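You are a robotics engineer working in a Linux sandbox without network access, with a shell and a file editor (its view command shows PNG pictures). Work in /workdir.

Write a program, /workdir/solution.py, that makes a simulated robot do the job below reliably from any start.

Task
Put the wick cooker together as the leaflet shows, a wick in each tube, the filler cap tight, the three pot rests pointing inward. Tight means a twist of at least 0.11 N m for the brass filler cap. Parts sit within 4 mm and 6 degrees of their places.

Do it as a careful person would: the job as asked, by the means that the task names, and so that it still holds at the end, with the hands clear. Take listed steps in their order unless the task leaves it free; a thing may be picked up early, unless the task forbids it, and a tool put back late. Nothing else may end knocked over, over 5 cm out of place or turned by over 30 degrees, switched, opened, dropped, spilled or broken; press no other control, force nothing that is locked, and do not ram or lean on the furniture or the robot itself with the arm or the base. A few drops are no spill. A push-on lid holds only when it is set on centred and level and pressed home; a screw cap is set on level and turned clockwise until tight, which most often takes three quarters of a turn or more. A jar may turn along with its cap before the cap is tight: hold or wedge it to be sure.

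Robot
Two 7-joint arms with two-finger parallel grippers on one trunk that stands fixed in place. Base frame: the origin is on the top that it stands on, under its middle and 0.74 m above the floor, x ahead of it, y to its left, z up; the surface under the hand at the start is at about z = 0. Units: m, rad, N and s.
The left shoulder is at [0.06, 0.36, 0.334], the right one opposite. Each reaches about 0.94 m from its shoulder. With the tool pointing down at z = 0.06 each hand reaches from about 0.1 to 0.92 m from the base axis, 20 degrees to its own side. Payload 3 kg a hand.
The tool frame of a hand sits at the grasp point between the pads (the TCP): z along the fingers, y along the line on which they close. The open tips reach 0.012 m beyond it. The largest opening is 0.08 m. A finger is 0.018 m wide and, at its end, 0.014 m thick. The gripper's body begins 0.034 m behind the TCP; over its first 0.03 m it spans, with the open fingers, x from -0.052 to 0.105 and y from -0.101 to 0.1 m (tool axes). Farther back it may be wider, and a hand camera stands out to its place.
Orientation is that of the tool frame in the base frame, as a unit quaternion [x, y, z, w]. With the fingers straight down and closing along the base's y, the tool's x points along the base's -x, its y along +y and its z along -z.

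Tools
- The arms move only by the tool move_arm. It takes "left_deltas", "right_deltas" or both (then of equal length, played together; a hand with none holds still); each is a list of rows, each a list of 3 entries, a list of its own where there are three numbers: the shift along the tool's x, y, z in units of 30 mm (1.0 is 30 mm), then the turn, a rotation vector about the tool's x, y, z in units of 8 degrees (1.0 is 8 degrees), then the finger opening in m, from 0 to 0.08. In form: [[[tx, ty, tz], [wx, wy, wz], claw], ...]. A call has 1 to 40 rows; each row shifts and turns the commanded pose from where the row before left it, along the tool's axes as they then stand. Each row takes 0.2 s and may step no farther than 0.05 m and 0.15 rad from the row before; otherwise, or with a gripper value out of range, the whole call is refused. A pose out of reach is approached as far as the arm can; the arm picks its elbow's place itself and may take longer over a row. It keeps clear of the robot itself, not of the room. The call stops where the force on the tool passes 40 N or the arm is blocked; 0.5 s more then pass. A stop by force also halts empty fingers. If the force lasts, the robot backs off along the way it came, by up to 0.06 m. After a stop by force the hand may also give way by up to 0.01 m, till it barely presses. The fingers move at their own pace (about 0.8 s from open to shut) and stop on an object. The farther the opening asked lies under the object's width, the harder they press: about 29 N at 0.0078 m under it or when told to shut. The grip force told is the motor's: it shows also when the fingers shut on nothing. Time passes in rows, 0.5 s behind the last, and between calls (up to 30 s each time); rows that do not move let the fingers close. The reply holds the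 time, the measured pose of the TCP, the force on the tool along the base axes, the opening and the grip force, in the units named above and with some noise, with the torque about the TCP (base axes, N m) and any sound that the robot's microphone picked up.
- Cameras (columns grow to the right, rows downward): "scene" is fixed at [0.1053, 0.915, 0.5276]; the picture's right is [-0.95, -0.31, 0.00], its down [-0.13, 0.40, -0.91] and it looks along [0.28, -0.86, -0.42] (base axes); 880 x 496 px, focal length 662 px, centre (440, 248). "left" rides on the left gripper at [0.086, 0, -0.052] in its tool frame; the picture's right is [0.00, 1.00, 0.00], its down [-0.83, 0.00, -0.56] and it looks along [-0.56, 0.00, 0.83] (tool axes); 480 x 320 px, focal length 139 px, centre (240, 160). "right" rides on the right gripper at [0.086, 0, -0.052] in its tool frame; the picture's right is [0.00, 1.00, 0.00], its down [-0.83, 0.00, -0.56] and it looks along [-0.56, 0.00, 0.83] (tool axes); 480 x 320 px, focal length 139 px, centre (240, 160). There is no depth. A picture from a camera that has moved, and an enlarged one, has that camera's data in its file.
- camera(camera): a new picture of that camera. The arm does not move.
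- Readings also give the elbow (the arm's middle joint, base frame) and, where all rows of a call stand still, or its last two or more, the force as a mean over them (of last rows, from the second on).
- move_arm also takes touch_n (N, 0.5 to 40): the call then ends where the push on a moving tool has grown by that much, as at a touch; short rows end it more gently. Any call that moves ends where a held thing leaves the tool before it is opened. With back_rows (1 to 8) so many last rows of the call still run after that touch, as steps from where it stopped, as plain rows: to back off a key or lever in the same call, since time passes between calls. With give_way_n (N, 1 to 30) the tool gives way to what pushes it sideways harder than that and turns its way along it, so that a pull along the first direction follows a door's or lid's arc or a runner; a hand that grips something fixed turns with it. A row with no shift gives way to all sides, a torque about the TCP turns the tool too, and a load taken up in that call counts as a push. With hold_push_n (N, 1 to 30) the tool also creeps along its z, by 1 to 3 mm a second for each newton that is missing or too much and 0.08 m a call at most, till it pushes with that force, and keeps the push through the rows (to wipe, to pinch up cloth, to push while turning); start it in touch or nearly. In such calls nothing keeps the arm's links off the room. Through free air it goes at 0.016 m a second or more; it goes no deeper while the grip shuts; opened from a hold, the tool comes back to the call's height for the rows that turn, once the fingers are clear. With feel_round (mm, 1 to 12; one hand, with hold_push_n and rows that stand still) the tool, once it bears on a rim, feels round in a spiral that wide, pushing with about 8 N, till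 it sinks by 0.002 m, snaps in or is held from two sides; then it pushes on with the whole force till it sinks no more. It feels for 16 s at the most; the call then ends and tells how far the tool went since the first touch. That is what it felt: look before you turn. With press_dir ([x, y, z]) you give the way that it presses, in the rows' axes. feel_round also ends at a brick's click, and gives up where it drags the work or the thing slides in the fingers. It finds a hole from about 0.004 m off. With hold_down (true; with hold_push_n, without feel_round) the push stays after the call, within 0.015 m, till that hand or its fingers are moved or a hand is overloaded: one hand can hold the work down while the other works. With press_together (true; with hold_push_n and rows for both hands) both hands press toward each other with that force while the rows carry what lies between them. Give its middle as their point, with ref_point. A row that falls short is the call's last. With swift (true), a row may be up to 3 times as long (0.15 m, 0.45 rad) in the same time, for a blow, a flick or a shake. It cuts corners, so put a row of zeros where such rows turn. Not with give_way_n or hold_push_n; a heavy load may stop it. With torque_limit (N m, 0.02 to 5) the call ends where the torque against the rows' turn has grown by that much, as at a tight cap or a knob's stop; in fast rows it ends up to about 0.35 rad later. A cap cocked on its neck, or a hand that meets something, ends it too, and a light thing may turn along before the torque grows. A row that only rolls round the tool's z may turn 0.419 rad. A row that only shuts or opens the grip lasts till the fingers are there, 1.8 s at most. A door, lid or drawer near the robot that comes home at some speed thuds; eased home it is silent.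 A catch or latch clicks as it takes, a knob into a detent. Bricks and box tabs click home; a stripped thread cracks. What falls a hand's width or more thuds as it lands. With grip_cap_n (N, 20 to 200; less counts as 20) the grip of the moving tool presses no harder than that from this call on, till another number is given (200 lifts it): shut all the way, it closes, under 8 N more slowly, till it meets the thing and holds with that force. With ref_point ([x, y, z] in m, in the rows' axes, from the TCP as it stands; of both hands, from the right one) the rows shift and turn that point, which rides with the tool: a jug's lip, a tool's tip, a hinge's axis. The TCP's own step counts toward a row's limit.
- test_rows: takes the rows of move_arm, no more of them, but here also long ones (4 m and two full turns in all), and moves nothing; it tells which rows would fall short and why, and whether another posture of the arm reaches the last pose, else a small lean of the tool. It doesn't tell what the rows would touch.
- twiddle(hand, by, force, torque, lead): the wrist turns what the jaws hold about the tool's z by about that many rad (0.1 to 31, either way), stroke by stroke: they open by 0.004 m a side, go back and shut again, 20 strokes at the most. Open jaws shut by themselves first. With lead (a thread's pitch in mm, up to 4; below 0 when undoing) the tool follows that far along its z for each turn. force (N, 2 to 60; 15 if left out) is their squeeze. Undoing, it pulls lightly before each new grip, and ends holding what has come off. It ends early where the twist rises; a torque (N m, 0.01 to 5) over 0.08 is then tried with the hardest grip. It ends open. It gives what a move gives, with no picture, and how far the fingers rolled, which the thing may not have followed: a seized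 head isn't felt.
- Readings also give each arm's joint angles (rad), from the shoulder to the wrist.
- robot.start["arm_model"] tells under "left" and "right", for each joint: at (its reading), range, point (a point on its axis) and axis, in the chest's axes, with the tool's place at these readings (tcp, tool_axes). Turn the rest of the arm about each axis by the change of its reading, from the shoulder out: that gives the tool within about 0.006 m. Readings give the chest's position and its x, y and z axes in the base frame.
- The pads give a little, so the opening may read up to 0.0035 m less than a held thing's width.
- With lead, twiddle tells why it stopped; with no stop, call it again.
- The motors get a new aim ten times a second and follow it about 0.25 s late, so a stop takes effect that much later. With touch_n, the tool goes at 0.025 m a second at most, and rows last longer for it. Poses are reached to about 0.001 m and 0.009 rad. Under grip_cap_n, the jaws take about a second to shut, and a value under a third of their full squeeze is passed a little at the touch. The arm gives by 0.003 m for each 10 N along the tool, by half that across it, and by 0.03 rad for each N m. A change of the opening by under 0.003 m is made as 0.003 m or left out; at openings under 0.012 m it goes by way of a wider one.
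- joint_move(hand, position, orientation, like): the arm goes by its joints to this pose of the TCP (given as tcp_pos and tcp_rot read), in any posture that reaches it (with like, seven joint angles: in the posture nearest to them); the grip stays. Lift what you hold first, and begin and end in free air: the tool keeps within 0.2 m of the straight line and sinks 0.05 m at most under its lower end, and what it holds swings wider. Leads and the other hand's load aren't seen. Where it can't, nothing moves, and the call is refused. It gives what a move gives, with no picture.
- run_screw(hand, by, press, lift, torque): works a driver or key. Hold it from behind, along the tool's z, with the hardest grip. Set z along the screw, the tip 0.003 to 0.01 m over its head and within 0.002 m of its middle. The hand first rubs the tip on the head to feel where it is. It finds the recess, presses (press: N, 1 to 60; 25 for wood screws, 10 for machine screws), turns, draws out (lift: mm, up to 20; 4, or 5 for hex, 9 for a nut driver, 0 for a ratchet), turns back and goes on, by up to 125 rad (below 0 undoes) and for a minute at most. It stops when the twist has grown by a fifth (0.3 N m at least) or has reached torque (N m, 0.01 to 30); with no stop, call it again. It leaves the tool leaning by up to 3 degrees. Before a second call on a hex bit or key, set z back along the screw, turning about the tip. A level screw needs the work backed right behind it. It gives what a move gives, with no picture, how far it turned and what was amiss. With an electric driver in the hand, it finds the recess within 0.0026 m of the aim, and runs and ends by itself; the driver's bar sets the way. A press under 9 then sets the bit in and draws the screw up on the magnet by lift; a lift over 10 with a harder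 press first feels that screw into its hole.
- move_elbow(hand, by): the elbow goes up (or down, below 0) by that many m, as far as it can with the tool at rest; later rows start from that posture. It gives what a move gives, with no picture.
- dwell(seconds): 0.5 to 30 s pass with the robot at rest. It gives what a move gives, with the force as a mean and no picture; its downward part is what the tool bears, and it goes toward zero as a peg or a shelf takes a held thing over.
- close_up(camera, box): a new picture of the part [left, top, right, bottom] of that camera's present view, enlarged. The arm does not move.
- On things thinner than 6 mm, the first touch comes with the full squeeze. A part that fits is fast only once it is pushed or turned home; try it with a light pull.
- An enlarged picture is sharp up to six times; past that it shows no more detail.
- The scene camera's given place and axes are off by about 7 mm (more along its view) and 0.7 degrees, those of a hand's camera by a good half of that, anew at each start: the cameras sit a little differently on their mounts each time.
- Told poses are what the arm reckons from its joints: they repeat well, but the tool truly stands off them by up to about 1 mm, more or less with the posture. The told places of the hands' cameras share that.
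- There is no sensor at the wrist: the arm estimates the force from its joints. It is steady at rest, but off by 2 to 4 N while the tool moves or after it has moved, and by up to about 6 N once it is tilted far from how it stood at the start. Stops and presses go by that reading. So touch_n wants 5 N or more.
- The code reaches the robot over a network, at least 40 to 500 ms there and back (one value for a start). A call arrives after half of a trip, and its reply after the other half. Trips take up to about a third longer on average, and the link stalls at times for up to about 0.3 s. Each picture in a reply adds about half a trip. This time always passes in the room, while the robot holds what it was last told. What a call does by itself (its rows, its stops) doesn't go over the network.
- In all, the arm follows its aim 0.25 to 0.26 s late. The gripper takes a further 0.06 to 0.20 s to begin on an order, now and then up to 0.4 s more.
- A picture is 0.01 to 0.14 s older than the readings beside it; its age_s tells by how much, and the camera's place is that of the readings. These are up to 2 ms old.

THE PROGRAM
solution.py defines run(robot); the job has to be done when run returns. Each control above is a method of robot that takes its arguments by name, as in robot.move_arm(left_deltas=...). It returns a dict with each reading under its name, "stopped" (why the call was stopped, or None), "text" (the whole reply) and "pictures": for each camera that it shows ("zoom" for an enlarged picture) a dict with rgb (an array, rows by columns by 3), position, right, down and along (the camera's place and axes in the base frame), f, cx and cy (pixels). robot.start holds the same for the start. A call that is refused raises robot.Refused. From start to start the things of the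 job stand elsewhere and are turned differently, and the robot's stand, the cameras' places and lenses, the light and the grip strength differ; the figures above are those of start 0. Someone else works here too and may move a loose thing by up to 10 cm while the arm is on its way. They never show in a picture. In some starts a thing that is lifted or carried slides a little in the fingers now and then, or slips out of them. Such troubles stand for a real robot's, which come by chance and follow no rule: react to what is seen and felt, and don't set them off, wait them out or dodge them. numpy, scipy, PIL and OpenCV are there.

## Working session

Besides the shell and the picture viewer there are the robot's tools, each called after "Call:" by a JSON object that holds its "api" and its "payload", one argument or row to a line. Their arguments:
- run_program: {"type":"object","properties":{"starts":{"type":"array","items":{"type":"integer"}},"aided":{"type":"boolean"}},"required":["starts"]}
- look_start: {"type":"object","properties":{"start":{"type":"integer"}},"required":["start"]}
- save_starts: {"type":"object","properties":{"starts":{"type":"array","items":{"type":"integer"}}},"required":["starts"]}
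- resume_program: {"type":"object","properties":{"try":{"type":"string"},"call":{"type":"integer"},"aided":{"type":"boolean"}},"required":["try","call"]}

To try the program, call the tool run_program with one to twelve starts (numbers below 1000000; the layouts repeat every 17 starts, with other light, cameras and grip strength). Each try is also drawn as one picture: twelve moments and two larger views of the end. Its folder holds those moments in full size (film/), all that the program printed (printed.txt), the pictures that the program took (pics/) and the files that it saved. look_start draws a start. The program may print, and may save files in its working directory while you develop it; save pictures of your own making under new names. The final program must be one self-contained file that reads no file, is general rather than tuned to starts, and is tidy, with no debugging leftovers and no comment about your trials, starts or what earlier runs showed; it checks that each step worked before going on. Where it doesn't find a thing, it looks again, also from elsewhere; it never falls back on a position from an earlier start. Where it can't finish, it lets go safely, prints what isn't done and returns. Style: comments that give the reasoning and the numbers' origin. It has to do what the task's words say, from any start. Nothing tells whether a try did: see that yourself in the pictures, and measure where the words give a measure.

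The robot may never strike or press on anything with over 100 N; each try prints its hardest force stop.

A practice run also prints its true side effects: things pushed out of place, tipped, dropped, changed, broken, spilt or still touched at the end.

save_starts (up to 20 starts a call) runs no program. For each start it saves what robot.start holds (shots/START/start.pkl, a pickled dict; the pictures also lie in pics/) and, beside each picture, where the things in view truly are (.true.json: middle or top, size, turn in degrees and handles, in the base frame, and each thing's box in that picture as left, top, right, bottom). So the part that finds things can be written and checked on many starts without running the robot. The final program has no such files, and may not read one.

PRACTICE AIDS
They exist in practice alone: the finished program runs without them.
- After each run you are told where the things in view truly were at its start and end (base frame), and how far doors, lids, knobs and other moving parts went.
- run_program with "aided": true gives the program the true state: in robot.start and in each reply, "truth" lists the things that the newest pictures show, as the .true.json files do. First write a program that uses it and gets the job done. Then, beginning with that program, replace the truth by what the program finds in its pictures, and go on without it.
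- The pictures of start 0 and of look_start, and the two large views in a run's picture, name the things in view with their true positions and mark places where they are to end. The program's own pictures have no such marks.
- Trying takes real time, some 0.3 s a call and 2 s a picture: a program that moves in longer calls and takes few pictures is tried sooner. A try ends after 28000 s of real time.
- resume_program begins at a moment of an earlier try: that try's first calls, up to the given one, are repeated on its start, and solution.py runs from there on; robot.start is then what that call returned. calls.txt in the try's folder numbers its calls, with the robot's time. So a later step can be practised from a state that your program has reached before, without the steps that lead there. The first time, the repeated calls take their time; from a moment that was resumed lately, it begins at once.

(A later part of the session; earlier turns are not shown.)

```bash
cd /workdir && cat src/c_parts.py src/d_see.py
```

```text
# ----------------------------------------------------------------------------------------------
# The kit. Sizes are in metres, measured in close-up pictures. A part's frame has its origin in
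# the middle of its foot and z along its axis; a rest's x points along its arm, the tank's x at
# its filler neck.
# ----------------------------------------------------------------------------------------------
class Shape:
    """A part as the edges that a camera sees of it, and as points that a hand has to keep off."""

    def __init__(self, height, radius):
        self.height, self.radius = height, radius
        self.creases = np.zeros((0, 13))  # point, direction, the two faces' normals, always visible
        self.barrels = []
        self.screens = []  # cylinders that block the sight: middle, radius, low, high, hollow
        self.skin = np.zeros((0, 3))

    def crease(self, points, along, first_face, second_face, marked):
        """Add edge points. A marked edge shows against the part itself, any other only in outline."""
        columns = np.broadcast_arrays(points, along, first_face, second_face)
        self.creases = np.vstack([self.creases, np.c_[np.hstack(columns), np.full(len(points), marked)]])

    def ring(self, radius, z, face=UP, marked=True, at=(0., 0., 0.)):
        out = heading(np.linspace(0, 2 * np.pi, int(16 + 900 * radius), endpoint=False))
        self.crease(at + radius * out + z * UP, np.cross(UP, out), face, out, marked)
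        return self

    def line(self, first, last, first_face=UP, second_face=UP, marked=True, pitch=.003):
        count = int(np.linalg.norm(last - first) / pitch) + 2
        shares = np.linspace(0, 1, count + 2)[1:-1, None]
        self.crease(first + shares * (last - first), unit(last - first), first_face, second_face, marked)

    def loop(self, pose, half_x, half_y, pitch=.003):
        corners = pose(np.array([[1, 1, 0], [-1, 1, 0], [-1, -1, 0], [1, -1, 0]]) * [half_x, half_y, 0])
        for first, last in zip(corners, np.roll(corners, 1, 0)):
            self.line(first, last, pitch=pitch)

    def drum(self, radius, low, high, marked=False, hollow=False):
        """A cylinder, with `marked` for its top edge."""
        self.barrels.append((radius, low, high))
        self.screens.append((np.zeros(3), radius, low, high, hollow))
        return self.ring(radius, high, UP, marked).ring(radius, low, -UP, False).bulk(radius, low, high)

    def bulk(self, radius, low, high, at=(0., 0., 0.)):
        """Points on a cylinder's wall, close enough together that no finger passes between them."""
        around = radius * heading(np.linspace(0, 2 * np.pi, int(6 + 1200 * radius), endpoint=False))
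        levels = np.linspace(high, low, int((high - low) / .012) + 1)
        self.skin = np.vstack([self.skin] + [at + around + z * UP for z in levels])
        return self

    def edges(self, eye):
        """Points on the edges that show from `eye`, and the edges' directions."""
        point, along, first, second = np.split(self.creases[:, :12], 4, axis=1)
        facing = np.array([np.sum(face * (eye - point), 1) > 0 for face in (first, second)])
        shown = np.where(self.creases[:, 12] > 0, facing.any(0), facing[0] != facing[1])
        points, directions = [point[shown]], [along[shown]]
        for radius, low, high in self.barrels:
            if np.hypot(*eye[:2]) > 1.2 * radius:
                levels = np.linspace(low, high, int((high - low) / .003) + 3)[1:-1, None] * UP
                for side in (1, -1):
                    grazing = np.arctan2(eye[1], eye[0]) + side * np.arccos(radius / np.hypot(*eye[:2]))
                    points.append(radius * heading(grazing) + levels)
                    directions.append(np.tile(UP, (len(levels), 1)))
        return np.vstack(points), np.vstack(directions)

    def hides(self, points, eye):
        """Which points the part hides from the eye, all in its own frame."""
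        ray = eye - points
        rise = np.where(np.abs(ray[..., 2]) < 1e-9, 1e-9, ray[..., 2])
        hidden = np.zeros(rise.shape, bool)
        for middle, radius, low, high, hollow in self.screens:
            start, flat = (points - middle)[..., :2], ray[..., :2]
            # The stretch of each ray that lies between the cylinder's foot and top.
            first, last = np.clip(np.sort([(z - points[..., 2]) / rise for z in (low, high)], 0), .015, 1)
            nearest = np.clip(-np.sum(start * flat, -1) / (np.sum(flat**2, -1) + 1e-12), first, last)
            inside = [np.linalg.norm(start + t[..., None] * flat, axis=-1) < radius for t in (nearest, first, last)]
            hidden |= (last > first) & inside[0] & ~(hollow & inside[1] & inside[2])
        return hidden


def sleeve_shape(inner, outer, height):
    return Shape(height, outer).drum(outer, 0, height, marked=True, hollow=True).ring(inner, height)


def rest_shape():
    """A flat iron angle, 5 mm thick: a leg 12 mm wide and a tapering arm."""
    shape = Shape(.128, .04)
    corners = np.array([[-6, 0, 0], [6, 0, 0], [6, 0, 110], [40, 0, 116], [40, 0, 128], [-6, 0, 128]]) / 1000
    ends, half = np.roll(corners, -1, 0), np.array([0, .0025, 0])
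    outs = unit(np.cross(half, ends - corners))
    for first, last, out, out_before in zip(corners, ends, outs, np.roll(outs, 1, 0)):
        for side in (half, -half):
            shape.line(first + side, last + side, unit(side), out, marked=False)
        shape.line(first - half, first + half, out, out_before, marked=False, pitch=.001)
    shape.skin = np.vstack([shape.creases[::2, :3], corners])
    shape.screens = [(np.array([x, 0, 0]), .006, .112 * (x > 0), .128, False) for x in (0, .012, .023, .034)]
    return shape


BOARD_TOP, BOARD_HALF = .008, np.array([.15, .36])
TANK_TOP, PLATE_TOP, TUBE_TOP, SOCKET_TOP, NECK_TOP = .055, .065, .108, .085, .0695
TUBE_BORE = .00525
NECK = np.array([.087, 0., 0.])
TUBES = .038 * heading(np.radians([30, 90, 150, 210, 270, 330]))
SOCKETS = [Pose(.085 * heading(angle), turn(UP * (angle + np.pi))) for angle in np.radians([60, 180, 300])]


def tank_shape():
    shape = Shape(TUBE_TOP, .106).ring(.007, NECK_TOP, at=NECK).bulk(.01, NECK_TOP, NECK_TOP, NECK)
    for tube in TUBES:
        shape.ring(TUBE_BORE, TUBE_TOP, at=tube).ring(.0075, TUBE_TOP, at=tube).bulk(.0075, PLATE_TOP, TUBE_TOP, tube)
    shape.screens = [(tube, .0075, PLATE_TOP, TUBE_TOP, False) for tube in TUBES]
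    shape.screens.append((np.zeros(3), .102, 0, TANK_TOP, False))
    for socket in SOCKETS:
        shape.loop(socket.shifted(SOCKET_TOP * UP), .0073, .0038)
        shape.loop(socket.shifted(SOCKET_TOP * UP), .0095, .006)
        shape.bulk(.01, TANK_TOP, SOCKET_TOP, socket.p)
    shape.ring(.0625, .0625, marked=False).ring(.0625, TANK_TOP, -UP, marked=False)
    shape.ring(.1018, TANK_TOP).ring(.1065, .004, -UP, marked=False)
    for radius in np.arange(.102, 0, -.016):
        shape.bulk(radius, *2 * [TANK_TOP if radius > .0625 else PLATE_TOP + .009 * (radius < .025)])
    return shape.bulk(.106, 0, .048)


def board_shape():
    shape = Shape(BOARD_TOP, .39)
    shape.loop(Pose(BOARD_TOP * UP), *BOARD_HALF, pitch=.012)
    return shape


SHAPES = {
    'board': board_shape(),
    'tank': tank_shape(),
    'cap': Shape(.016, .0134).drum(.0133, .0008, .0158, marked=True).bulk(.006, .016, .016),
    'wick': Shape(.066, .0045).drum(.0045, .0015, .0647).ring(.003, .066, marked=False),
    'narrow': sleeve_shape(.0264, .0289, .0845),
    'wide': sleeve_shape(.0472, .0495, .0845),
    'shield': sleeve_shape(.064, .0663, .092),
    'spreader': Shape(.026, .03).drum(.03, .0097, .0115).drum(.007, .014, .026, marked=True).bulk(.018, .0115, .0115),
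    'rest': rest_shape(),
}


class Part:
    """A thing of the job, and where it was last seen."""

    def __init__(self, kind, pose):
        self.kind, self.shape, self.pose = kind, SHAPES[kind], pose
        self.seat = None  # its pose in the tank's frame, once it is mounted

    def middle(self):
        return self.pose(self.shape.height / 2 * UP)

    def skin(self):
        return self.pose(self.shape.skin)

    def sketch(self):
        return self.skin()[::len(self.shape.skin) // 20 + 1]

    def hides(self, points, eye):
        own = self.pose.inverse()
        return self.shape.hides(own(points), own(eye))
# ----------------------------------------------------------------------------------------------
# Seeing
# ----------------------------------------------------------------------------------------------
def camera_pose(picture):
    axes = np.array([picture['right'], picture['down'], picture['along']]).T
    return Pose(picture['position'], Rotation.from_matrix(axes).as_matrix())


class View:
    """A picture of a hand's camera, with what is needed to look up points of the room in it."""

    def __init__(self, picture, arm):
        self.arm, self.opening = arm, arm.width
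        # The camera's axes are told more finely than the tool's. Its place, though, lies up to 1 mm off
        # what the tool's readings imply, and those are what the arm is steered by.
        self.tool = Pose(arm.tool.p, camera_pose(picture).R @ arm.eye.R.T)
        self.told = self.tool @ arm.eye
        self.f, self.centre = picture['f'], np.array([picture['cx'], picture['cy']]) - .5
        # In logarithms a colour cast or a shadow is a mere offset; the 6 keeps the grain of black in bounds.
        self.logs = cv2.GaussianBlur(np.log(picture['rgb'].astype(np.float32) + 6), (0, 0), .6)

    def camera(self, mount=None):
        mount = self.arm.mount if mount is None else mount
        return self.told @ Pose(mount[:3], turn(mount[3:]))

    def pixels(self, points, mount=None):
        local = self.camera(mount).inverse()(points)
        return self.centre + self.f * local[..., :2] / np.maximum(local[..., 2:], .005)

    def sample(self, points):
        at = self.pixels(points).astype(np.float32)
        return cv2.remap(self.logs, at, None, cv2.INTER_LINEAR, borderMode=cv2.BORDER_REPLICATE)

    def shows(self, points):
        """Which points lie in the picture and not behind the fingers or the palm."""
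        at = self.pixels(points)
        shown = np.all((at > 2) & (at < np.array(self.logs.shape[1::-1]) - 3), -1)
        eye = self.tool.inverse()(self.camera().p)
        ray = self.tool.inverse()(points) - eye
        for x in (.01, 0., -.01):  # the fingers' front, middle and back
            share = (x - eye[0]) / np.minimum(ray[..., 0], -1e-6)
            side, z = np.abs(eye[1] + share * ray[..., 1]) - self.opening / 2, eye[2] + share * ray[..., 2]
            above_pad = np.maximum(-.007 - z, 0)
            finger = (z < .0135) & (side > .2 * above_pad - .001) & (side < .016 + .6 * above_pad)
            shown &= ~((share < 1.1) & (finger | (z < -.031)))
        return shown

    def edge_offsets(self, points, along, reach):
        """Search across each model edge: the way searched, how far along it an edge lies, and its contrast."""
        ray = points - self.camera().p
        across = unit(np.cross(along, ray))
        pixel = np.median(ray @ self.camera().R[:, 2]) / self.f
        reach = max(reach, 2.5 * pixel)
        step = max(pixel / 2, reach / 16)
        offsets = step * np.arange(-int(reach / step) - 3, int(reach / step) + 4)
        strip = points[:, None] + offsets[:, None] * across[:, None]
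        profile = sum(np.exp(self.sample(strip + k * min(2 * pixel, .0007) * along[:, None])) for k in (-1, 0, 1))
        profile /= profile.mean(1, keepdims=True)  # logarithms would pull a blurred edge to its dark side
        contrast = np.linalg.norm(profile[:, 4:] + profile[:, 3:-1] - profile[:, 1:-3] - profile[:, :-4], axis=2) / 2
        before, here, after, offsets = contrast[:, :-2], contrast[:, 1:-1], contrast[:, 2:], offsets[3:-3]
        merit = (here >= np.maximum(before, after)) * np.sqrt(here) * np.exp(-1.5 * (offsets / reach)**2)
        best = np.arange(len(points)), merit.argmax(1)
        before, here, after = before[best], here[best], after[best]
        vertex = np.clip(.5 * (after - before) / np.maximum(2 * here - before - after, 1e-6), -.5, .5)
        return across, offsets[best[1]] + step * vertex, here * (merit[best] > 0), pixel


class Fit:
    """Draws a part's outline onto the edges in some views.

    `slack` is how far the part's pose may be off: three shifts and three turns in `frame`. Edges that
    `others` hide are left out. `support` is the share of the outline that the pictures bear out.
    """

    def __init__(self, part, views, slack, frame=None, others=()):
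        self.part, self.views, self.slack = part, views, np.maximum(slack, 1e-7)
        self.frame = frame or Pose(part.middle())
        self.others = [other for other in others if other is not part]
        self.change, self.support = np.zeros(6), 0.

    def pose(self, change=None):
        change = self.change if change is None else change
        return self.frame @ Pose(change[:3], turn(change[3:])) @ self.frame.inverse() @ self.part.pose

    def outline(self, view, pose):
        eye = view.camera().p
        points, along = self.part.shape.edges(pose.inverse()(eye))
        used = view.shows(pose(points))
        for other in self.others:
            used &= ~other.hides(pose(points), eye)
        return view, points[used], along[used]

    def descend(self, change, reach):
        """Follow the nearest edges from this start, looking ever less far; keep the result if it is the best."""
        borne = []
        for scale in np.geomspace(reach, .0007, 4):
            outlines = [self.outline(view, self.pose(change)) for view in self.views]
            for _ in range(2):
                pose, borne = self.pose(change), []
                normal, pull = np.diag(self.slack**-2.), -change * self.slack**-2.
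                for view, points, along in (outline for outline in outlines if len(outline[1]) > 8):
                    across, offset, contrast, pixel = view.edge_offsets(pose(points), along @ pose.R.T, scale)
                    spread = max(scale / 3, pixel * .7)
                    # Grain gives contrasts up to .03; neighbouring points err alike, hence the 2 in the weight.
                    found = ramp(contrast, .03, .1)
                    weight = found / (1 + (offset / spread)**2)**2 / (2 * spread)**2
                    J = np.c_[across @ self.frame.R, np.cross(pose(points) - self.frame(change[:3]), across) @ self.frame.R]
                    normal, pull = normal + J.T @ (J * weight[:, None]), pull + J.T @ (weight * offset)
                    borne.append(found * (np.abs(offset) < max(.0005, pixel)))
                change = change + np.linalg.solve(normal, pull)
        support = np.concatenate(borne).mean() if borne else 0.
        if support > self.support + .01:
            self.change, self.support = change, support
        return self

    def search(self, reach=.004):
        """Try starts all over the slack, then hop by a wall's thickness: a rim has two edges to mistake."""
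        self.descend(np.zeros(6), reach)
        hops = np.r_[np.minimum(self.slack[:3], .0023), np.zeros(3)]
        for steps, scale in ((self.slack * 1.5, reach), (hops, .0015), (hops, .0015)):
            best = self.change
            for step in np.r_[np.diag(steps), -np.diag(steps)]:
                if self.support < .87 and np.abs(step * [1, 1, 1, .05, .05, .05]).max() > .002:
                    self.descend(best + step, scale)
            if scale < reach and best is self.change:
                break
        return self


def tint(view, logs):
    """Red and blue against green, and lightness against the board, with the camera's cast taken out."""
    red, green, blue = np.moveaxis(logs - view.arm.cast, -1, 0)
    return red - green, blue - green, green


# What the things measure as (red, blue, light): board (-.3, .33, 0), bench (0, -.11, .5), enamel
# (-.5, -.2, any), brass (.22, -.9, any), cotton (0, 0, .5), iron (0, 0, -.5), or (-.2, .25, -.9) where it mirrors the board.
BOARD_LOGS = np.array([-.3, 0., .33])
COLOURS = {
    'blue': lambda red, blue, light: ramp(blue - red, .35, .5),
    'green': lambda red, blue, light: ramp(-red, .08, .18) * ramp(blue, .08, -.02),
    'brass': lambda red, blue, light: ramp(-blue - red, .3, .5) * ramp(red, -.08, .05),
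    'cotton': lambda red, blue, light: ramp(light, -.1, .15) * ramp(np.abs(red), .22, .12) * ramp(blue, -.1, -.05),
    'iron': lambda red, blue, light: ramp(light + .7 * (np.abs(red) + np.abs(blue)), .05, -.2) * ramp(blue, -.15, -.05),
}


def colour_cast(view):
    """The camera's cast and brightness, from the board, which is by far the largest blue thing."""
    blueness = view.logs[..., 2] - view.logs[..., 0]
    blue = (blueness > .4) & (view.logs[..., 2] - view.logs[..., 1] > .12)
    if blue.mean() < .01:
        raise Trouble('the blue board is not in sight')
    return np.median(view.logs[blue], 0) - BOARD_LOGS


class Chart:
    """The views redrawn as seen from straight above, level by level, where they agree on what is there."""

    def __init__(self, views, middle, half, pitch=.002):
        self.views, self.pitch = views, pitch
        xs, ys = (np.arange(m - h, m + h, pitch) for m, h in zip(middle, np.broadcast_to(half, 2)))
        self.grid = np.stack(np.meshgrid(xs, ys, [0.], indexing='ij'), -1)[:, :, 0]
        self.levels = {}

    def level(self, z):
        z = round(z, 3)
        if z not in self.levels:
            points = self.grid + z * UP
            self.levels[z] = [(view, view.sample(points), view.shows(points)) for view in self.views]
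        return self.levels[z]

    def mean(self, z, measure):
        total = sum(measure(view, logs) * shown for view, logs, shown in self.level(z))
        return total / np.maximum(sum(shown for _, _, shown in self.level(z)), min(1.5, len(self.views)))

    def colour(self, name, z):
        return self.mean(z, lambda view, logs: COLOURS[name](*tint(view, logs))).astype(np.float32)

    def grain(self, z):
        """Edges as complex numbers of twice their normal's angle, so that their sign drops out."""
        def measure(view, logs):
            slope = cv2.Sobel(logs, -1, 0, 1) + 1j * cv2.Sobel(logs, -1, 1, 0)
            square = (slope**2).sum(2)
            return square / (np.abs(square) + .6)
        return self.mean(z, measure)

    def gather(self, image, offsets, weights=1.):
        """The mean of the image over these offsets from every place."""
        cells = np.round(np.asarray(offsets)[:, :2] / self.pitch).astype(int)
        size = np.abs(cells).max()
        kernel = np.zeros((2 * size + 1, 2 * size + 1), np.float32)
        np.add.at(kernel, tuple((cells + size).T), weights / len(cells))
        return cv2.filter2D(image.astype(np.float32), -1, kernel, borderType=cv2.BORDER_CONSTANT)

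    def peaks(self, score, least, apart, count):
        """The cells of the best scores, at least `apart` from each other."""
        score = score.copy()
        for _ in range(count):
            cell = np.unravel_index(score.argmax(), score.shape)
            if score[cell] < least:
                return
            yield cell
            score[np.linalg.norm(self.grid - self.grid[cell], axis=2) < apart] = -1
```

```bash
cd /workdir && cat src/e_find.py src/f_room.py
```

```text
# ----------------------------------------------------------------------------------------------
# Finding things
# ----------------------------------------------------------------------------------------------
def circle(radius, count=48):
    return radius * heading(np.linspace(0, 2 * np.pi, count, endpoint=False))


def disc(radius):
    return np.r_[circle(radius, 16), circle(radius / 2, 8)]


def blob_score(chart, colour, levels, inside, outside):
    """How well a patch of this colour stands out at these heights. Squaring favours what all views agree on."""
    images = [chart.colour(colour, z)**2 for z in levels]
    return np.mean([chart.gather(image, inside) - chart.gather(image, outside) for image in images], 0)


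def rim_score(chart, radius, z):
    """How much of a circle of this radius is drawn by edges that run along it."""
    grain, around = chart.grain(z), circle(radius, 120)
    twice = np.exp(2j * np.arctan2(around[:, 1], around[:, 0]))
    score = chart.gather(grain.real, around, twice.real) + chart.gather(grain.imag, around, twice.imag)
    return cv2.GaussianBlur(score, (0, 0), .002 / chart.pitch)


def guesses(kind, chart, count):
    """Rough upright poses for a thing of this kind, the likeliest first."""
    shape = SHAPES[kind]
    top, yaws, least = BOARD_TOP + shape.height, np.zeros(1), .6
    if kind == 'board':
        yaws, least = np.radians(np.arange(-20, 21, 2)), .3
        border = shape.creases[:, :3]
        scores = [blob_score(chart, 'blue', [BOARD_TOP], (border * [.9, .96, 0]) @ spin.T, (border * [1.1, 1.04, 0]) @ spin.T)
                  for spin in turn(yaws[:, None] * UP)]
    elif kind == 'tank':
        least = .2
        scores = [blob_score(chart, 'green', [BOARD_TOP + TANK_TOP], np.r_[circle(.098), circle(.072)],
                             np.r_[circle(.106), circle(.058)])]
    elif kind == 'cap':
        scores, least = [blob_score(chart, 'brass', [top - .004], disc(.009), circle(.021))], .45
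    elif kind == 'spreader':
        scores = [blob_score(chart, 'iron', [.018], disc(.023), circle(.038))]
    elif kind == 'wick':
        scores = [blob_score(chart, 'cotton', top - np.array([.003, .013, .023]), disc(.003), circle(.009))]
    elif kind == 'rest':
        yaws, least = np.radians(np.arange(0, 360, 10)), .35
        leg = blob_score(chart, 'iron', top - np.array([.03, .05, .07]), disc(.003), circle(.014))
        arm = np.arange(0, .04, .002)[:, None] * [1, 0, 0]
        flanks = np.r_[arm + [0, .01, 0], arm - [0, .01, 0], [[.05, 0, 0]] * 8, [[-.016, 0, 0]] * 8]
        scores = [(leg + blob_score(chart, 'iron', [top - .004], arm @ spin.T, flanks @ spin.T)) / 2
                  for spin in turn(yaws[:, None] * UP)]
    else:
        least = .4
        scores = [np.max([rim_score(chart, shape.radius - .0013, top + z) for z in (-.008, -.002, .004)], 0)]
    scores = np.array(scores)
    for cell in chart.peaks(scores.max(0), least, .025, count):
        yaw = yaws[scores[:, cell[0], cell[1]].argmax()]
        yield Part(kind, Pose(chart.grid[cell] + BOARD_TOP * UP * (kind != 'board'), turn(UP * yaw)))


# How far (rad) a thing leans when it stands across the board's edge, or in its holder.
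LEAN = {'cap': .3, 'spreader': .17, 'narrow': .14, 'wide': .1, 'shield': .07, 'wick': .02, 'rest': .025}


def locate(part, views, others, ground, reach=.005):
    """Fit a loose part near its rough pose. It is tilted about the feature that it was found by."""
    pivot = Pose(part.pose((.01 if part.kind == 'spreader' else part.shape.height) * UP))
    slack = [.004, .004, .003, LEAN[part.kind], LEAN[part.kind], .08 * (part.kind == 'rest')]
    free = Fit(part, views, slack, pivot, others).search(reach)
    found = free.pose()
    if found.R[2, 2] < np.cos(.15):
        return free
    # A small tilt or rise is hard to tell from none, and none is far more likely. Only a rest leans in its holder.
    R, lean = (found.R, LEAN['rest']) if part.kind == 'rest' else (np.eye(3), 0)
    foot = found(part.shape.height * UP) - part.shape.height * R[:, 2]
    standing = Part(part.kind, Pose(np.r_[foot[:2], ground(foot)], R))
    others = [other for other in others if other is not part]
    level = Fit(standing, views, [.002, .002, .0005, lean, lean, lean], others=others).search(.003)
    return level if level.support > free.support - .08 else free


def tube_mouth(view, near):
    """The middle of the dark hole at `near`: it ends where the light is halfway up to that of the brass rim."""
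    rays, radii = circle(1, 24), np.arange(.001, .009, .00005)
    for _ in range(5):
        light = np.exp(view.sample(near + radii[:, None] * rays[:, None])[..., 0])
        rim = radii[(light > (light.max(1) + light.min(1))[:, None] / 2).argmax(1)]
        near = near + 1.6 * np.mean(rim[:, None] * rays, 0)
    return near if rim.std() < .0004 and .0035 < rim.mean() < .0062 else None  # blur makes a hole look smaller


def sight_tubes(view, middle):
    """Where the empty tubes' mouths seem to lie, to a camera that may stand a centimetre off."""
    def glint(view, logs):
        return COLOURS['brass'](*tint(view, logs)) * ramp(tint(view, logs)[2], -1, 0)

    chart = Chart([view], middle, .09, .001)
    brass = chart.mean(middle[2] + TUBE_TOP, glint)
    rings = cv2.dilate(chart.gather(brass, circle(.0064)) - chart.gather(brass, circle(.003)), np.ones((5, 5)))
    rings = cv2.blur(rings, (3, 3))
    stars = [TUBES @ turn(UP * angle).T for angle in np.radians(np.arange(0, 60, 1.5))]
    scores = np.array([chart.gather(rings, star) for star in stars])
    for cell in chart.peaks(scores.max(0), .1, 1, 1):
        star = chart.grid[cell] + stars[scores.argmax(0)[cell]] + (middle[2] + TUBE_TOP) * UP
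        mouths = [tube_mouth(view, near) for near in star]
        return np.array([mouth for mouth in mouths if mouth is not None])
    return np.zeros((0, 3))


def solve_mount(views, middle):
    """The camera's shift and turn on its mount that make all views agree on the tubes, and the tank's pose."""
    seen = [(view, sight_tubes(view, middle)) for view in views]
    seen = [(view, mouths) for view, mouths in seen if len(mouths) == 6]
    if len(seen) < 4:
        raise Trouble('the tubes could not be made out')
    spoke = seen[0][1][0] - seen[0][1].mean(0)
    first = Pose(middle, turn(UP * (np.arctan2(spoke[1], spoke[0]) - np.pi / 6)))
    sightings = []
    for view, mouths in seen:
        order = np.argmax(TUBES @ first.R.T @ (mouths - mouths.mean(0)).T, 1)
        sightings.append((view, view.pixels(mouths[order])))

    def placed(x):
        return Pose(first.p + x[6:9], first.R @ turn(UP * x[9]))

    def misses(x):
        mouths = placed(x)(TUBES + TUBE_TOP * UP)
        off = [(view.pixels(mouths, x[:6]) - pixels) * .15 / view.f / .0002 for view, pixels in sightings]
        return np.r_[np.ravel(off), x[:3] / .01, x[3:6] / .02, x[8] / .002]

    result = least_squares(misses, np.zeros(10), x_scale=.001)
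    if result.fun[:-7].std() > 2:
        raise Trouble('the views of the tubes do not agree')
    return result.x[:6], placed(result.x)


def turn_tank(tank, views, others=()):
    """Fit the tank whichever way it is turned: brass shows at its neck, with the cap on or off."""
    chart = Chart(views, tank.pose.p, .12)
    brass = chart.colour('brass', BOARD_TOP + NECK_TOP)
    brass = chart.gather(brass, np.r_[circle(.008), circle(.01)]) - chart.gather(brass, circle(.02))
    spokes = chart.grid - tank.pose.p
    fits = []
    for cell in chart.peaks(brass * (np.abs(np.linalg.norm(spokes[..., :2], axis=2) - NECK[0]) < .008), .12, .03, 3):
        turned = Part('tank', Pose(tank.pose.p, turn(UP * np.arctan2(spokes[cell][1], spokes[cell][0]))))
        # A fit that is a third of a turn off matches all but the neck, so the brass counts too.
        fits.append((Fit(turned, views, [.003, .003, .0005, 0, 0, .03], others=others).search(), brass[cell]))
    return max(fits, key=lambda pair: pair[0].support + .3 * pair[1], default=[None])[0]
# ----------------------------------------------------------------------------------------------
# Keeping clear
# ----------------------------------------------------------------------------------------------
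# The hand as boxes in the tool frame: from (x, |y|, z) to (x, |y|, z). A finger's y counts from its pad.
FINGER = np.array([[-.009, 0, -.007, .009, .014, .012],
                   [-.011, .001, -.02, .011, .021, -.007],
                   [-.011, .003, -.035, .011, .029, -.02]])
BODY = np.array([[-.022, -.102, -.06, .022, .102, -.034],  # the palm
                 [-.031, -.102, -.11, .031, .102, -.06],
                 [-.035, -.1, -.15, .035, .1, -.11],  # the flange, with its buttons and its cable
                 [-.045, -.03, -.265, .045, .03, -.11],  # the last joint's housing
                 [-.03, -.045, -.265, .03, .045, -.11],
                 [-.054, -.018, -.087, -.03, .018, -.046],  # a box on the back of the hand
                 [.03, -.007, -.105, .085, .007, -.065],  # the camera's stalk
                 [.075, -.014, -.087, .11, .014, -.049]])  # the camera
FRONT_WALL, RIGHT_WALL = .365, -.585  # from the board's middle, with 15 mm to spare
TALLEST = .14  # a pot rest in its holder
TALLEST_LOOSE = .1  # the wind shield, as the tallest thing that someone may set down elsewhere


def corners(boxes):
    points = np.array([box[[x, y, z]] for box in boxes for x in (0, 3) for y in (1, 4) for z in (2, 5)])
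    return np.r_[points, points * [1, -1, 1]]


def box_gap(boxes, points):
    """How far the nearest of these points is from the boxes; below 0 if one is inside."""
    folded = np.c_[points[:, 0], np.abs(points[:, 1]), points[:, 2]][:, None]
    out = np.maximum(boxes[:, :3] - folded, folded - boxes[:, 3:])
    return np.min(np.linalg.norm(np.maximum(out, 0), axis=2) + np.minimum(out.max(2), 0), initial=1.)


def ball_gap(middles, radii, points):
    return np.min(np.linalg.norm(points[:, None] - middles, axis=2) - radii, initial=1.)


class Clearance:
    """How far an arm stays from all else, with the other arm parked.

    The fingers may touch `target`; nothing may go below `floor`.
    """

    def __init__(self, bench, arm, opening, target=None, floor=0.):
        self.bench, self.arm, self.floor = bench, arm, floor
        self.fingers, self.body = FINGER + [0, opening / 2, 0] * 2, BODY
        if arm.load and not target:
            skin = arm.hold(arm.load.shape.skin)
            low, high, wide = skin.min(0), skin.max(0), np.abs(skin[:, 1]).max()
            self.body = np.r_[BODY, [[low[0], -wide, low[2], high[0], wide, high[2]]]]
        other = bench.other(arm)
        skins = [thing.skin() for thing in bench.things() if thing not in (target, arm.load)]
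        self.points = np.vstack(skins + [bench.holders, bench.parking(other)(corners(BODY))])
        self.target = target.skin() if target else np.zeros((0, 3))
        self.idle = other.links(other.postures([bench.parking(other)])[0])[0]
        # Upright cylinders (middle, radius, top): the arms' feet and the trunk's mast.
        self.posts = [(each.pivots[0][:2], radius, top) for each in bench.arms for radius, top in ((.1, .2), (.07, .33))]
        self.posts.append((np.zeros(2), .06, 2.))

    def room(self, points):
        """The distance of points from the floor, the board and the leaflet that stands behind it."""
        x, y, z = np.moveaxis(self.bench.board.inverse()(points), -1, 0)
        board = np.maximum.reduce([np.abs(x) - BOARD_HALF[0], np.abs(y) - BOARD_HALF[1], z - BOARD_TOP])
        leaflet = np.maximum.reduce([(z - 1.4 * (x - .163)) / 1.72, z - .27, np.abs(y) - .3])
        return np.minimum.reduce([z - self.floor, board, leaflet])

    def far_gaps(self, joints):
        """For each posture, how far the hand and the arm stay from the walls and from the robot itself."""
        (p, R), links, hull = self.arm.chain(joints)[2:], self.arm.links(joints), corners(self.body)
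        outer = np.concatenate([hull @ R.transpose(0, 2, 1) + p[:, None], links[:, 5:]], 1)
        x, y, _ = np.moveaxis(self.bench.board.inverse()(outer), -1, 0)
        gaps = [FRONT_WALL - x, y - RIGHT_WALL]
        gaps += [np.maximum(np.linalg.norm(outer[..., :2] - middle, axis=2) - radius, outer[..., 2] - top)
                 for middle, radius, top in self.posts]
        gaps += [np.linalg.norm(outer - links[:, ball, None], axis=2) - ARM_RADII[ball] for ball in range(3)]
        # The robot stops 2 to 4 cm short of its other arm.
        gaps += [np.linalg.norm(outer - middle, axis=2) - radius - .025 for middle, radius in zip(self.idle, ARM_RADII)]
        return np.min(np.minimum.reduce(gaps) - np.r_[np.zeros(len(hull)), ARM_RADII[5:]], 1)

    def gaps(self, joints):
        """For each posture, the gap of the fingers and that of the rest of the arm with what it carries."""
        tips, hull, radii, gaps = corners(self.fingers), corners(self.body), ARM_RADII[-4:], []
        for p, R, wrist in zip(*self.arm.chain(joints)[2:], self.arm.links(joints)[:, -4:]):
            reached = np.r_[hull @ R.T + p, wrist, [p]]
            near = self.points[np.all((self.points > reached.min(0) - .08) & (self.points < reached.max(0) + .08), 1)]
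            local = (near - p) @ R
            gaps.append((min(box_gap(self.fingers, local[np.abs(local).max(1) < .11]), self.room(tips @ R.T + p).min()),
                         min(box_gap(self.body, np.r_[local, (self.target - p) @ R]), self.room(hull @ R.T + p).min(),
                             ball_gap(wrist, radii, near), np.min(self.room(wrist) - radii))))
        return np.minimum(gaps, self.far_gaps(joints)[:, None] + [1, 0])


class Bench:
    """What is known of the work place, and moves that keep clear of it."""

    def __init__(self, arms):
        self.arms = arms
        self.board = Pose([.36, 0, 0])  # a cautious stand-in until the board has been seen
        self.tank, self.parts = None, []
        self.holders = np.zeros((0, 3))
        self.floor = TALLEST  # ways across stay above this, since not all below is known

    def other(self, arm):
        return self.arms[arm is self.arms[0]]

    def things(self):
        for arm in self.arms:
            if arm.load:
                arm.load.pose = arm.tool @ arm.hold
        return self.parts + [self.tank] * bool(self.tank)

    def ground(self, point):
        return BOARD_TOP * np.all(np.abs(self.board.inverse()(point)[:2]) < BOARD_HALF)

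    def mounted(self):
        return [part for part in self.parts if part.seat]

    def move_tank(self, pose):
        self.tank.pose = pose
        for part in self.mounted():
            part.pose = pose @ part.seat

    def route(self, arm, goal, detours):
        """The lowest way to the goal: straight up, across by the joints, straight down."""
        clearance, ways = Clearance(self, arm, arm.jaw, floor=self.floor), []
        at_goal = arm.postures([goal])[0][0]
        for detour in detours:
            for height in np.arange(.13, .47, .03):
                stops = [pose.shifted(max(height - pose.p[2], 0) * UP) for pose in [arm.aim] + detour + [goal]]
                joints, room = arm.postures(stops)
                if arm.aim.p[2] >= height:
                    joints[0], room[0] = arm.joints, 1.
                if room.min() > 0 and clearance.gaps(joints[-1:]).min() > -.01:
                    rise, descent = (clearance.far_gaps(np.linspace(low, high, 8))
                                     for low, high in ((arm.joints, joints[0]), (at_goal, joints[-1])))
                    if rise.min() < min(0, rise[0] - .001) or descent.min() < min(0, descent[0] - .001):
                        continue
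                    path = np.vstack([np.linspace(first, last, 14) for first, last in zip(joints, joints[1:])])
                    gaps = clearance.gaps(path).min(1)
                    if gaps.min() > .015:
                        return stops, joints
                    if gaps.min() > min(0, gaps[0] - .001):
                        ways.append((gaps[1:].min() - .01 * height, stops, joints))
        if not ways:
            raise Trouble('there is no clear way for the %s arm' % arm.side)
        return max(ways, key=lambda way: way[0])[1:]  # near a wall or an arm's foot, no way is wide

    def follow(self, arm, stops, joints):
        if stops[0].p[2] > arm.aim.p[2] + .001:
            arm.go(stops[0])
        for pose, first, last in zip(stops[1:], joints, joints[1:]):
            # Short swings keep the robot to the path that was checked.
            postures = np.linspace(first, last, int(np.abs(last - first)[:6].max()) + 2)[1:]
            for waypoint, posture in zip(arm.poses(postures)[:-1] + [pose], postures):
                before = arm.aim, arm.joints
                try:
                    arm.swing_to(waypoint, posture)
                except Stop:
                    arm.swing_to(*before)  # away from whatever may be in the way
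                    raise

    def travel(self, arm, goal):
        """Go to a pose anywhere. The robot may refuse a swing that it finds too tight; then go by a wider way."""
        open_air = [Pose([.42, .8 * arm.pivots[0][1], .42], tool_rotation(0))]
        try:
            self.follow(arm, *self.route(arm, goal, [[], open_air]))
        except Refusal:
            self.follow(arm, *self.route(arm, goal, [open_air]))
        if arm.aim.p[2] > goal.p[2] + .001:
            arm.go(goal, .005, touch_n=10.)

    def parking(self, arm):
        """Where an arm waits: high up, and turned such that its wide shoulder points away from the board."""
        yaw = -.5 * np.sign(arm.pivots[0][1])
        return Pose(arm.pivots[0] + .3 * heading(yaw) + .47 * UP, tool_rotation(yaw))

    def park(self, arm):
        if np.linalg.norm(arm.aim.p - self.parking(arm).p) > .02:
            self.travel(arm, self.parking(arm))

    def take_turn(self, arm):
        self.park(self.other(arm))

    def hidden(self, points, eyes, subject=None):
        """For each eye, the share of these points that things other than the subject hide."""
        hidden = np.zeros((len(eyes), len(points)), bool)
        for thing in self.things():
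            if thing is not subject and not any(thing is arm.load for arm in self.arms):
                hidden |= thing.hides(points[None], np.array(eyes)[:, None])
        return hidden.mean(1)

    def viewpoints(self, arm, middle, distance):
        """Tool poses in reach from which the camera has `middle` in sight, clear of the fingertips."""
        poses = []
        # The tool leans back by the first angle; the second is that from the fingers' axis to the line of sight.
        for lean, off_axis in np.radians([(0, 28), (-45, 17)]):
            for yaw in np.radians(np.arange(0, 360, 15)):
                R = tool_rotation(yaw, lean)
                sight = R @ [-np.sin(off_axis), 0, np.cos(off_axis)]
                poses += [Pose(middle - scale * distance * sight - R @ arm.eye.p, R) for scale in (1, 1.25, 1.6)]
        poses = [pose for pose in poses if pose.p[2] > self.floor + .028]
        joints, room = arm.postures(poses)
        return [pose for pose, spare in zip(poses, room) if spare > .1], joints[room > .1]

    def look(self, arm, points, distance, count=1, subject=None, unlike=()):
        """Pictures of these points from `count` sides, which also differ from the eyes in `unlike`."""
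        self.take_turn(arm)
        middle = (points.min(0) + points.max(0)) / 2
        poses, joints = self.viewpoints(arm, middle, distance)
        views, unlike = [], [unit(eye - middle) for eye in unlike]
        if not poses:
            return views
        eyes = np.array([pose(arm.eye.p) for pose in poses])
        steepness = np.array([pose.R[2, 2] for pose in poses])
        cost = 8 * np.linalg.norm(eyes - middle, axis=1) / distance
        if subject:
            cost += 10 * self.hidden(subject.sketch(), eyes, subject)
        clearance, failures = Clearance(self, arm, arm.jaw, floor=self.floor), 0
        while len(views) < count and np.isfinite(cost).any() and failures < 4:
            apart = [np.linalg.norm(unit(eyes - middle) - way, axis=1) for way in unlike]
            apart = np.min(apart + [np.full(len(eyes), .7)], 0)
            # The same wrist angle in every view would leave a camera's mount poorly known.
            alike = sum(.5 * (np.abs(steepness - view.tool.R[2, 2]) < .05) for view in views)
            best = np.argmin(cost + .5 * np.linalg.norm(joints - arm.joints, axis=1) - 8 * apart + alike)
            cost[best] = np.inf
            if clearance.gaps(joints[best, None]).min() > .016:
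                try:
                    self.travel(arm, poses[best])
                except Trouble:
                    failures += 1
                    continue
                views.append(arm.picture(points))
                unlike.append(unit(eyes[best] - middle))
        return views
```

```bash
cd /workdir && cat src/g_job.py | head -270
```

```text
# ----------------------------------------------------------------------------------------------
# The job
# ----------------------------------------------------------------------------------------------
Handling = namedtuple('Handling', 'name depth wall width opening release entry drop')
# depth: how far the fingertips reach down over the part. wall: the radius at which a part too wide
# for the jaws is pinched by its wall. width: what the jaws then read. opening, release: the jaws before
# and after. entry: the height over its seat at which the part first meets something. drop: the height
# at which it is let go; the shield's is what keeps the inner finger above the wide sleeve's rim.
HANDLING = {
    'cap': Handling('filler cap', .011, 0, .0259, .042, .04, .009, 0),
    'wick': Handling('wick', .02, 0, .0089, .024, .018, .043, .001),
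    'narrow': Handling('narrow sleeve', .021, 0, .0573, .076, .066, .066, .001),
    'wide': Handling('wide sleeve', .016, .0484, .003, .02, .008, .085, .001),
    'shield': Handling('wind shield', .0105, .0652, .003, .02, .008, .095, .014),
    'spreader': Handling('flame spreader', .012, 0, .0138, .03, .026, .008, .001),
    'rest': Handling('pot rest', .02, 0, .0052, .025, .016, .03, .001),
}
CAP_LOOSE, CAP_TIGHT = .061, .058  # the height of the cap's foot over the tank's
CAP_TORQUE = .2  # N m: well over the .11 that is asked for, and short of the .3 that turns the tank
CAP_JAWS = .034  # opened wider, the fingers would graze the tubes as they go round the cap
PROBES = np.array([[0, 0, -.15], [.08, 0, 0]])  # points of the tool by which two poses are compared
SEEN = .5  # the least share of an outline that counts as seeing the thing


class Step:
    """A step of the leaflet: a kind of part and its seat in the tank's frame."""

    def __init__(self, kind, seat):
        self.kind, self.seat, self.how = kind, seat, HANDLING[kind]
        self.part, self.done = None, False  # the part that has been set there; whether it was seen to be right


def leaflet_steps():
    return ([Step('cap', Pose(NECK + CAP_LOOSE * UP))]
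            + [Step('wick', Pose(tube + PLATE_TOP * UP)) for tube in TUBES]
            + [Step('narrow', Pose(PLATE_TOP * UP)), Step('wide', Pose(PLATE_TOP * UP)),
               Step('shield', Pose(TANK_TOP * UP)),
               Step('spreader', Pose((PLATE_TOP + .0845 - .008) * UP))]  # its spigot dips 8 mm into the narrow sleeve
            + [Step('rest', socket.shifted(TANK_TOP * UP)) for socket in SOCKETS])


def spins(kind, fine=False):
    """The turns about its axis that make no difference to a part."""
    return [Pose(R=turn(UP * angle)) for angle in np.radians(np.arange(0, 360, 360 if kind == 'rest' else 3 if fine else 15))]


def grips(kind, fine=False):
    """Ways to hold a part, as the tool's lean and its pose in the part's frame; fine ones are for tight spots."""
    how = HANDLING[kind]
    depth = max(how.depth - .005, .007) if fine else how.depth
    for lean in np.radians(sorted(np.arange(-48, 49, 8 if fine else 12), key=abs)):
        # The middle of the pads, such that a fingertip's lowest corner is at the wanted depth.
        pads = (SHAPES[kind].height - depth + .007 * np.cos(lean) + .009 * abs(np.sin(lean))) * UP
        for yaw in (0, np.pi) if how.wall or kind == 'rest' else (0,):
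            R = tool_rotation(yaw, lean)
            yield lean, Pose(pads + [0, how.wall, 0] - .005 * R[:, 2], R)


def around(pose, radius, low, high):
    """Points that frame a picture of something round."""
    return pose(np.r_[circle(radius, 12) + low * UP, circle(radius, 12) + high * UP])


def framing(part, margin=.012):
    return around(part.pose, part.shape.radius + margin, -margin / 2, part.shape.height + margin / 2)


def retry(times, action, *arguments):
    for attempt in range(times):
        try:
            return action(*arguments)
        except Trouble as trouble:
            if attempt == times - 1:
                raise
            print('Trying again: %s.' % trouble)


class Job:
    def __init__(self, robot):
        self.arms = [Arm(robot, side) for side in ('right', 'left')]
        self.bench = Bench(self.arms)
        self.steps = leaflet_steps()
        self.failures = []  # an arm's side and a tool pose that it did not get to
        self.lost = {}  # for each kind, where a part of it was last lost from sight

    # Getting to know the place ----------------------------------------------------------------
    def get_ready(self):
        for arm in self.arms:
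            arm.go(arm.aim.shifted(max(.34 - arm.aim.p[2], 0) * UP))
        self.find_board()
        for arm in self.arms:
            retry(4, self.calibrate, arm)
        retry(3, self.find_tank)
        for patch in self.patches():
            if any(self.missing(kind) for kind in HANDLING):
                self.scan(patch)
        if not self.missing('rest'):
            self.bench.floor = TALLEST_LOOSE

    def find_board(self):
        bench, views = self.bench, []
        for x, lean in ((.42, -.4), (.5, -.6), (.36, -.1), (.46, -.2)):
            for arm in self.arms:
                with suppress(Trouble):
                    bench.travel(arm, Pose([x, .75 * arm.pivots[0][1], .34], tool_rotation(0, lean)))
                    view = arm.picture()
                    arm.cast = colour_cast(view)
                    views.append(view)
            if len({view.arm for view in views}) == 2:
                chart = Chart(views, [.35, 0], [.4, .8], .004)
                board, tank = next(guesses('board', chart, 1), None), next(guesses('tank', chart, 1), None)
                if board and tank:
                    bench.board, bench.tank = Fit(board, views, [.01, .01, 0, 0, 0, .03]).search(.01).pose(), tank
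                    return
        raise Trouble('the board with the tank was not found')

    def calibrate(self, arm):
        """A camera sits up to a centimetre off its told place; the tank's tubes serve to measure that."""
        tank = self.bench.tank
        views = self.bench.look(arm, framing(tank, .03), .22)
        mouths = sight_tubes(views[0], tank.pose.p) if views else []
        if len(mouths) < 6:
            self.guess_tank(arm)
            raise Trouble('the tubes could not be made out')
        tank.pose = Pose(np.r_[mouths.mean(0)[:2], BOARD_TOP])
        views = self.bench.look(arm, around(tank.pose, .06, TUBE_TOP, TUBE_TOP), .15, 5)
        arm.mount, tank.pose = solve_mount(views, tank.pose.p)

    def guess_tank(self, arm):
        tank = self.bench.tank
        views = self.bench.look(arm, framing(tank, .11), .3, 2)
        guess = next(guesses('tank', Chart(views, tank.pose.p, .25), 1), None) if views else None
        if not guess:
            raise Trouble('the tank was not found')
        self.bench.move_tank(Pose(guess.pose.p, tank.pose.R))

    def find_tank(self):
        """Find the tank and the way it is turned afresh, with a free hand."""
        bench = self.bench
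        arm = min(self.arms, key=lambda arm: (bool(arm.load), np.linalg.norm(arm.tool.p - bench.tank.pose.p)))
        views = bench.look(arm, framing(bench.tank), .22, 3)
        guess = next(guesses('tank', Chart(views, bench.tank.pose.p, .14), 1), None) if views else None
        fit = guess and turn_tank(guess, views, bench.mounted())
        if not fit or fit.support < SEEN:
            self.guess_tank(arm)
            raise Trouble('the tank could not be made out')
        bench.move_tank(fit.pose())

    def see_tank(self, views):
        """Measure the tank in new views: it stands loose, and any touch may have shifted it."""
        bench = self.bench
        fit = Fit(bench.tank, views, [.002, .002, .0002, 0, 0, .01], others=bench.things()).search(.002)
        if fit.support < SEEN:
            retry(3, self.find_tank)
            raise Trouble('the tank was not where it had been')
        bench.move_tank(fit.pose())

    def missing(self, kind):
        return sum(step.kind == kind for step in self.steps) - sum(part.kind == kind for part in self.bench.parts)

    def patches(self):
        """Places to look at: the board's halves first, then its parts and surroundings more closely."""
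        spots = [(-.03, -.24), (-.03, .25), (.03, -.22), (0, .2), (0, .42), (0, -.42), (0, 0)]
        return [self.bench.board([x, y, 0]) for x, y in spots + [(-.2, y) for y in (-.2, .2, 0, -.42, .42)]]

    def scan(self, middle, radius=.22):
        """Look over a patch of the bench for whatever is still missing."""
        bench = self.bench
        arm = max(self.arms, key=lambda arm: (not arm.load, len(bench.viewpoints(arm, middle, .33)[0])))
        views = bench.look(arm, around(Pose(middle), radius, 0, .06), .33, 3)
        if len(views) < 2:
            return
        chart = Chart(views, middle, radius + .08)
        for kind in filter(self.missing, HANDLING):
            for guess in guesses(kind, chart, 12):
                taken = any(np.linalg.norm((guess.pose.p - thing.pose.p)[:2]) < (.1 if thing is bench.tank else .02)
                            for thing in bench.things())
                if self.missing(kind) and not taken:
                    fit = locate(guess, views, bench.things(), bench.ground)
                    if fit.support > (.65 if kind == 'rest' else SEEN):  # a rest's leg matches any upright edge
                        self.add(Part(kind, fit.pose()))

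    def add(self, part):
        self.bench.parts.append(part)
        if part.kind in ('wick', 'rest'):  # their holders stay behind
            self.bench.holders = np.r_[self.bench.holders, around(Pose(part.pose.p), .011, .015, .028)]

    def forget(self, part):
        self.bench.parts.remove(part)
        self.lost[part.kind] = part.pose.p * [1, 1, 0]

    def choose(self, step):
        """The loose part that is nearest to the seat. One that was lost from sight is searched for first."""
        bench, kind = self.bench, step.kind
        spot = self.lost.pop(kind, None)
        if spot is not None:
            self.scan(spot, .15)
        for patch in sorted(self.patches(), key=lambda patch: 0 if spot is None else np.linalg.norm(patch - spot)):
            if not any(part.kind == kind and not part.seat for part in bench.parts):
                self.scan(patch, .18)
        loose = [part for part in bench.parts if part.kind == kind and not part.seat]
        if not loose:
            raise Trouble('no %s was found' % step.how.name)
        return min(loose, key=lambda part: np.linalg.norm(part.pose.p - bench.tank.pose(step.seat.p)))

    # Planning ---------------------------------------------------------------------------------
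    def easiest(self, arm, part, poses, opening, approach, sight):
        """Of these tool poses at a part, the one with the most room and the best view, and its cost."""
        bench, clearance = self.bench, Clearance(self.bench, arm, opening, part)
        joints, room = arm.postures([pose.shifted(share * approach) for share in (0, .5, 1) for pose in poses])
        joints, room = joints.reshape(3, -1, 7), room.reshape(3, -1).min(0)
        # Cloths lie beyond the board's ends, so the hand had better stay low over the board only.
        hull = np.array([bench.board.inverse()(pose(corners(np.r_[BODY, clearance.fingers]))) for pose in poses])
        overhang = np.max(ramp(np.abs(hull[..., 1]), BOARD_HALF[1], .46) * ramp(hull[..., 2], .13, 0), 1)
        hidden = bench.hidden(sight, [pose(arm.eye.p) for pose in poses], part)
        costs = np.where(room > .05, .1 / np.maximum(room, .05) + 2 * overhang + 2 * hidden, np.inf)
        for side, failed in self.failures:
            if side == arm.side:
                costs += [4 * np.exp(-np.sum((pose(PROBES) - failed(PROBES))**2) / .08**2) for pose in poses]
        best, least = None, np.inf
        for index in np.argsort(costs):
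            if costs[index] < least and clearance.gaps(joints[:1, index]).min() > -.001:
                fingers, body = clearance.gaps(joints[:, index]).min(0)
                cost = costs[index] + 2 * np.exp(-fingers / .002) + 3 * np.exp(-body / .008)
                if fingers > -.001 and body > .002 and cost < least:
                    best, least = poses[index], cost
        return best, least

    def at_part(self, arm, part, grip, fine):
        poses = [part.pose @ spin @ grip for spin in spins(part.kind, fine)]
        approach = .03 * part.pose.R[:, 2] + .04 * UP
        return self.easiest(arm, part, poses, HANDLING[part.kind].opening, approach, part.sketch())

    def at_seat(self, arm, step, grip):
        how = step.how
        placed = Part(step.kind, self.bench.tank.pose @ step.seat.shifted(how.drop * UP))
        poses = [placed.pose @ spin @ grip for spin in spins(step.kind)]
        mouth = around(placed.pose, .004, how.entry + .002, how.entry + .002)
        return self.easiest(arm, placed, poses, how.release, (self.clear_height(step) + .005) * UP, mouth)

    def clear_height(self, step):
        """How high over its seat a part passes over all that is on the tank."""
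        tops = [part.seat.p[2] + part.shape.height for part in self.bench.mounted()]
        return max(tops + [TUBE_TOP]) + .012 - step.seat.p[2]

    def plan(self, part, step, arms):
        """The arm and the grip that suit both the part's place and its seat, and the tool's pose at the part."""
        best, least = None, np.inf
        for fine in (False, True):
            for (lean, grip), arm in product(grips(part.kind, fine), arms):
                cost = 2.5 * abs(lean) + 1.5 * np.linalg.norm((part.pose.p - arm.pivots[0])[:2]) + .5 * fine
                if cost < least:
                    pose, at_part = self.at_part(arm, part, grip, fine)
                    cost += at_part
                if cost < least:
                    cost += self.at_seat(arm, step, grip)[1]
                if cost < least:
                    best, least = (arm, pose), cost
            if least < 6:  # more means a gap of a few millimetres, or a pose that has failed before
                break
        if not best:
            raise Trouble('the %s cannot be reached' % step.how.name)
        return best

    @contextmanager
    def attempt(self, arm, pose):
        """Remember a pose that the arm could not get to, so that the next plan differs."""
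        try:
            yield
        except Trouble:
```

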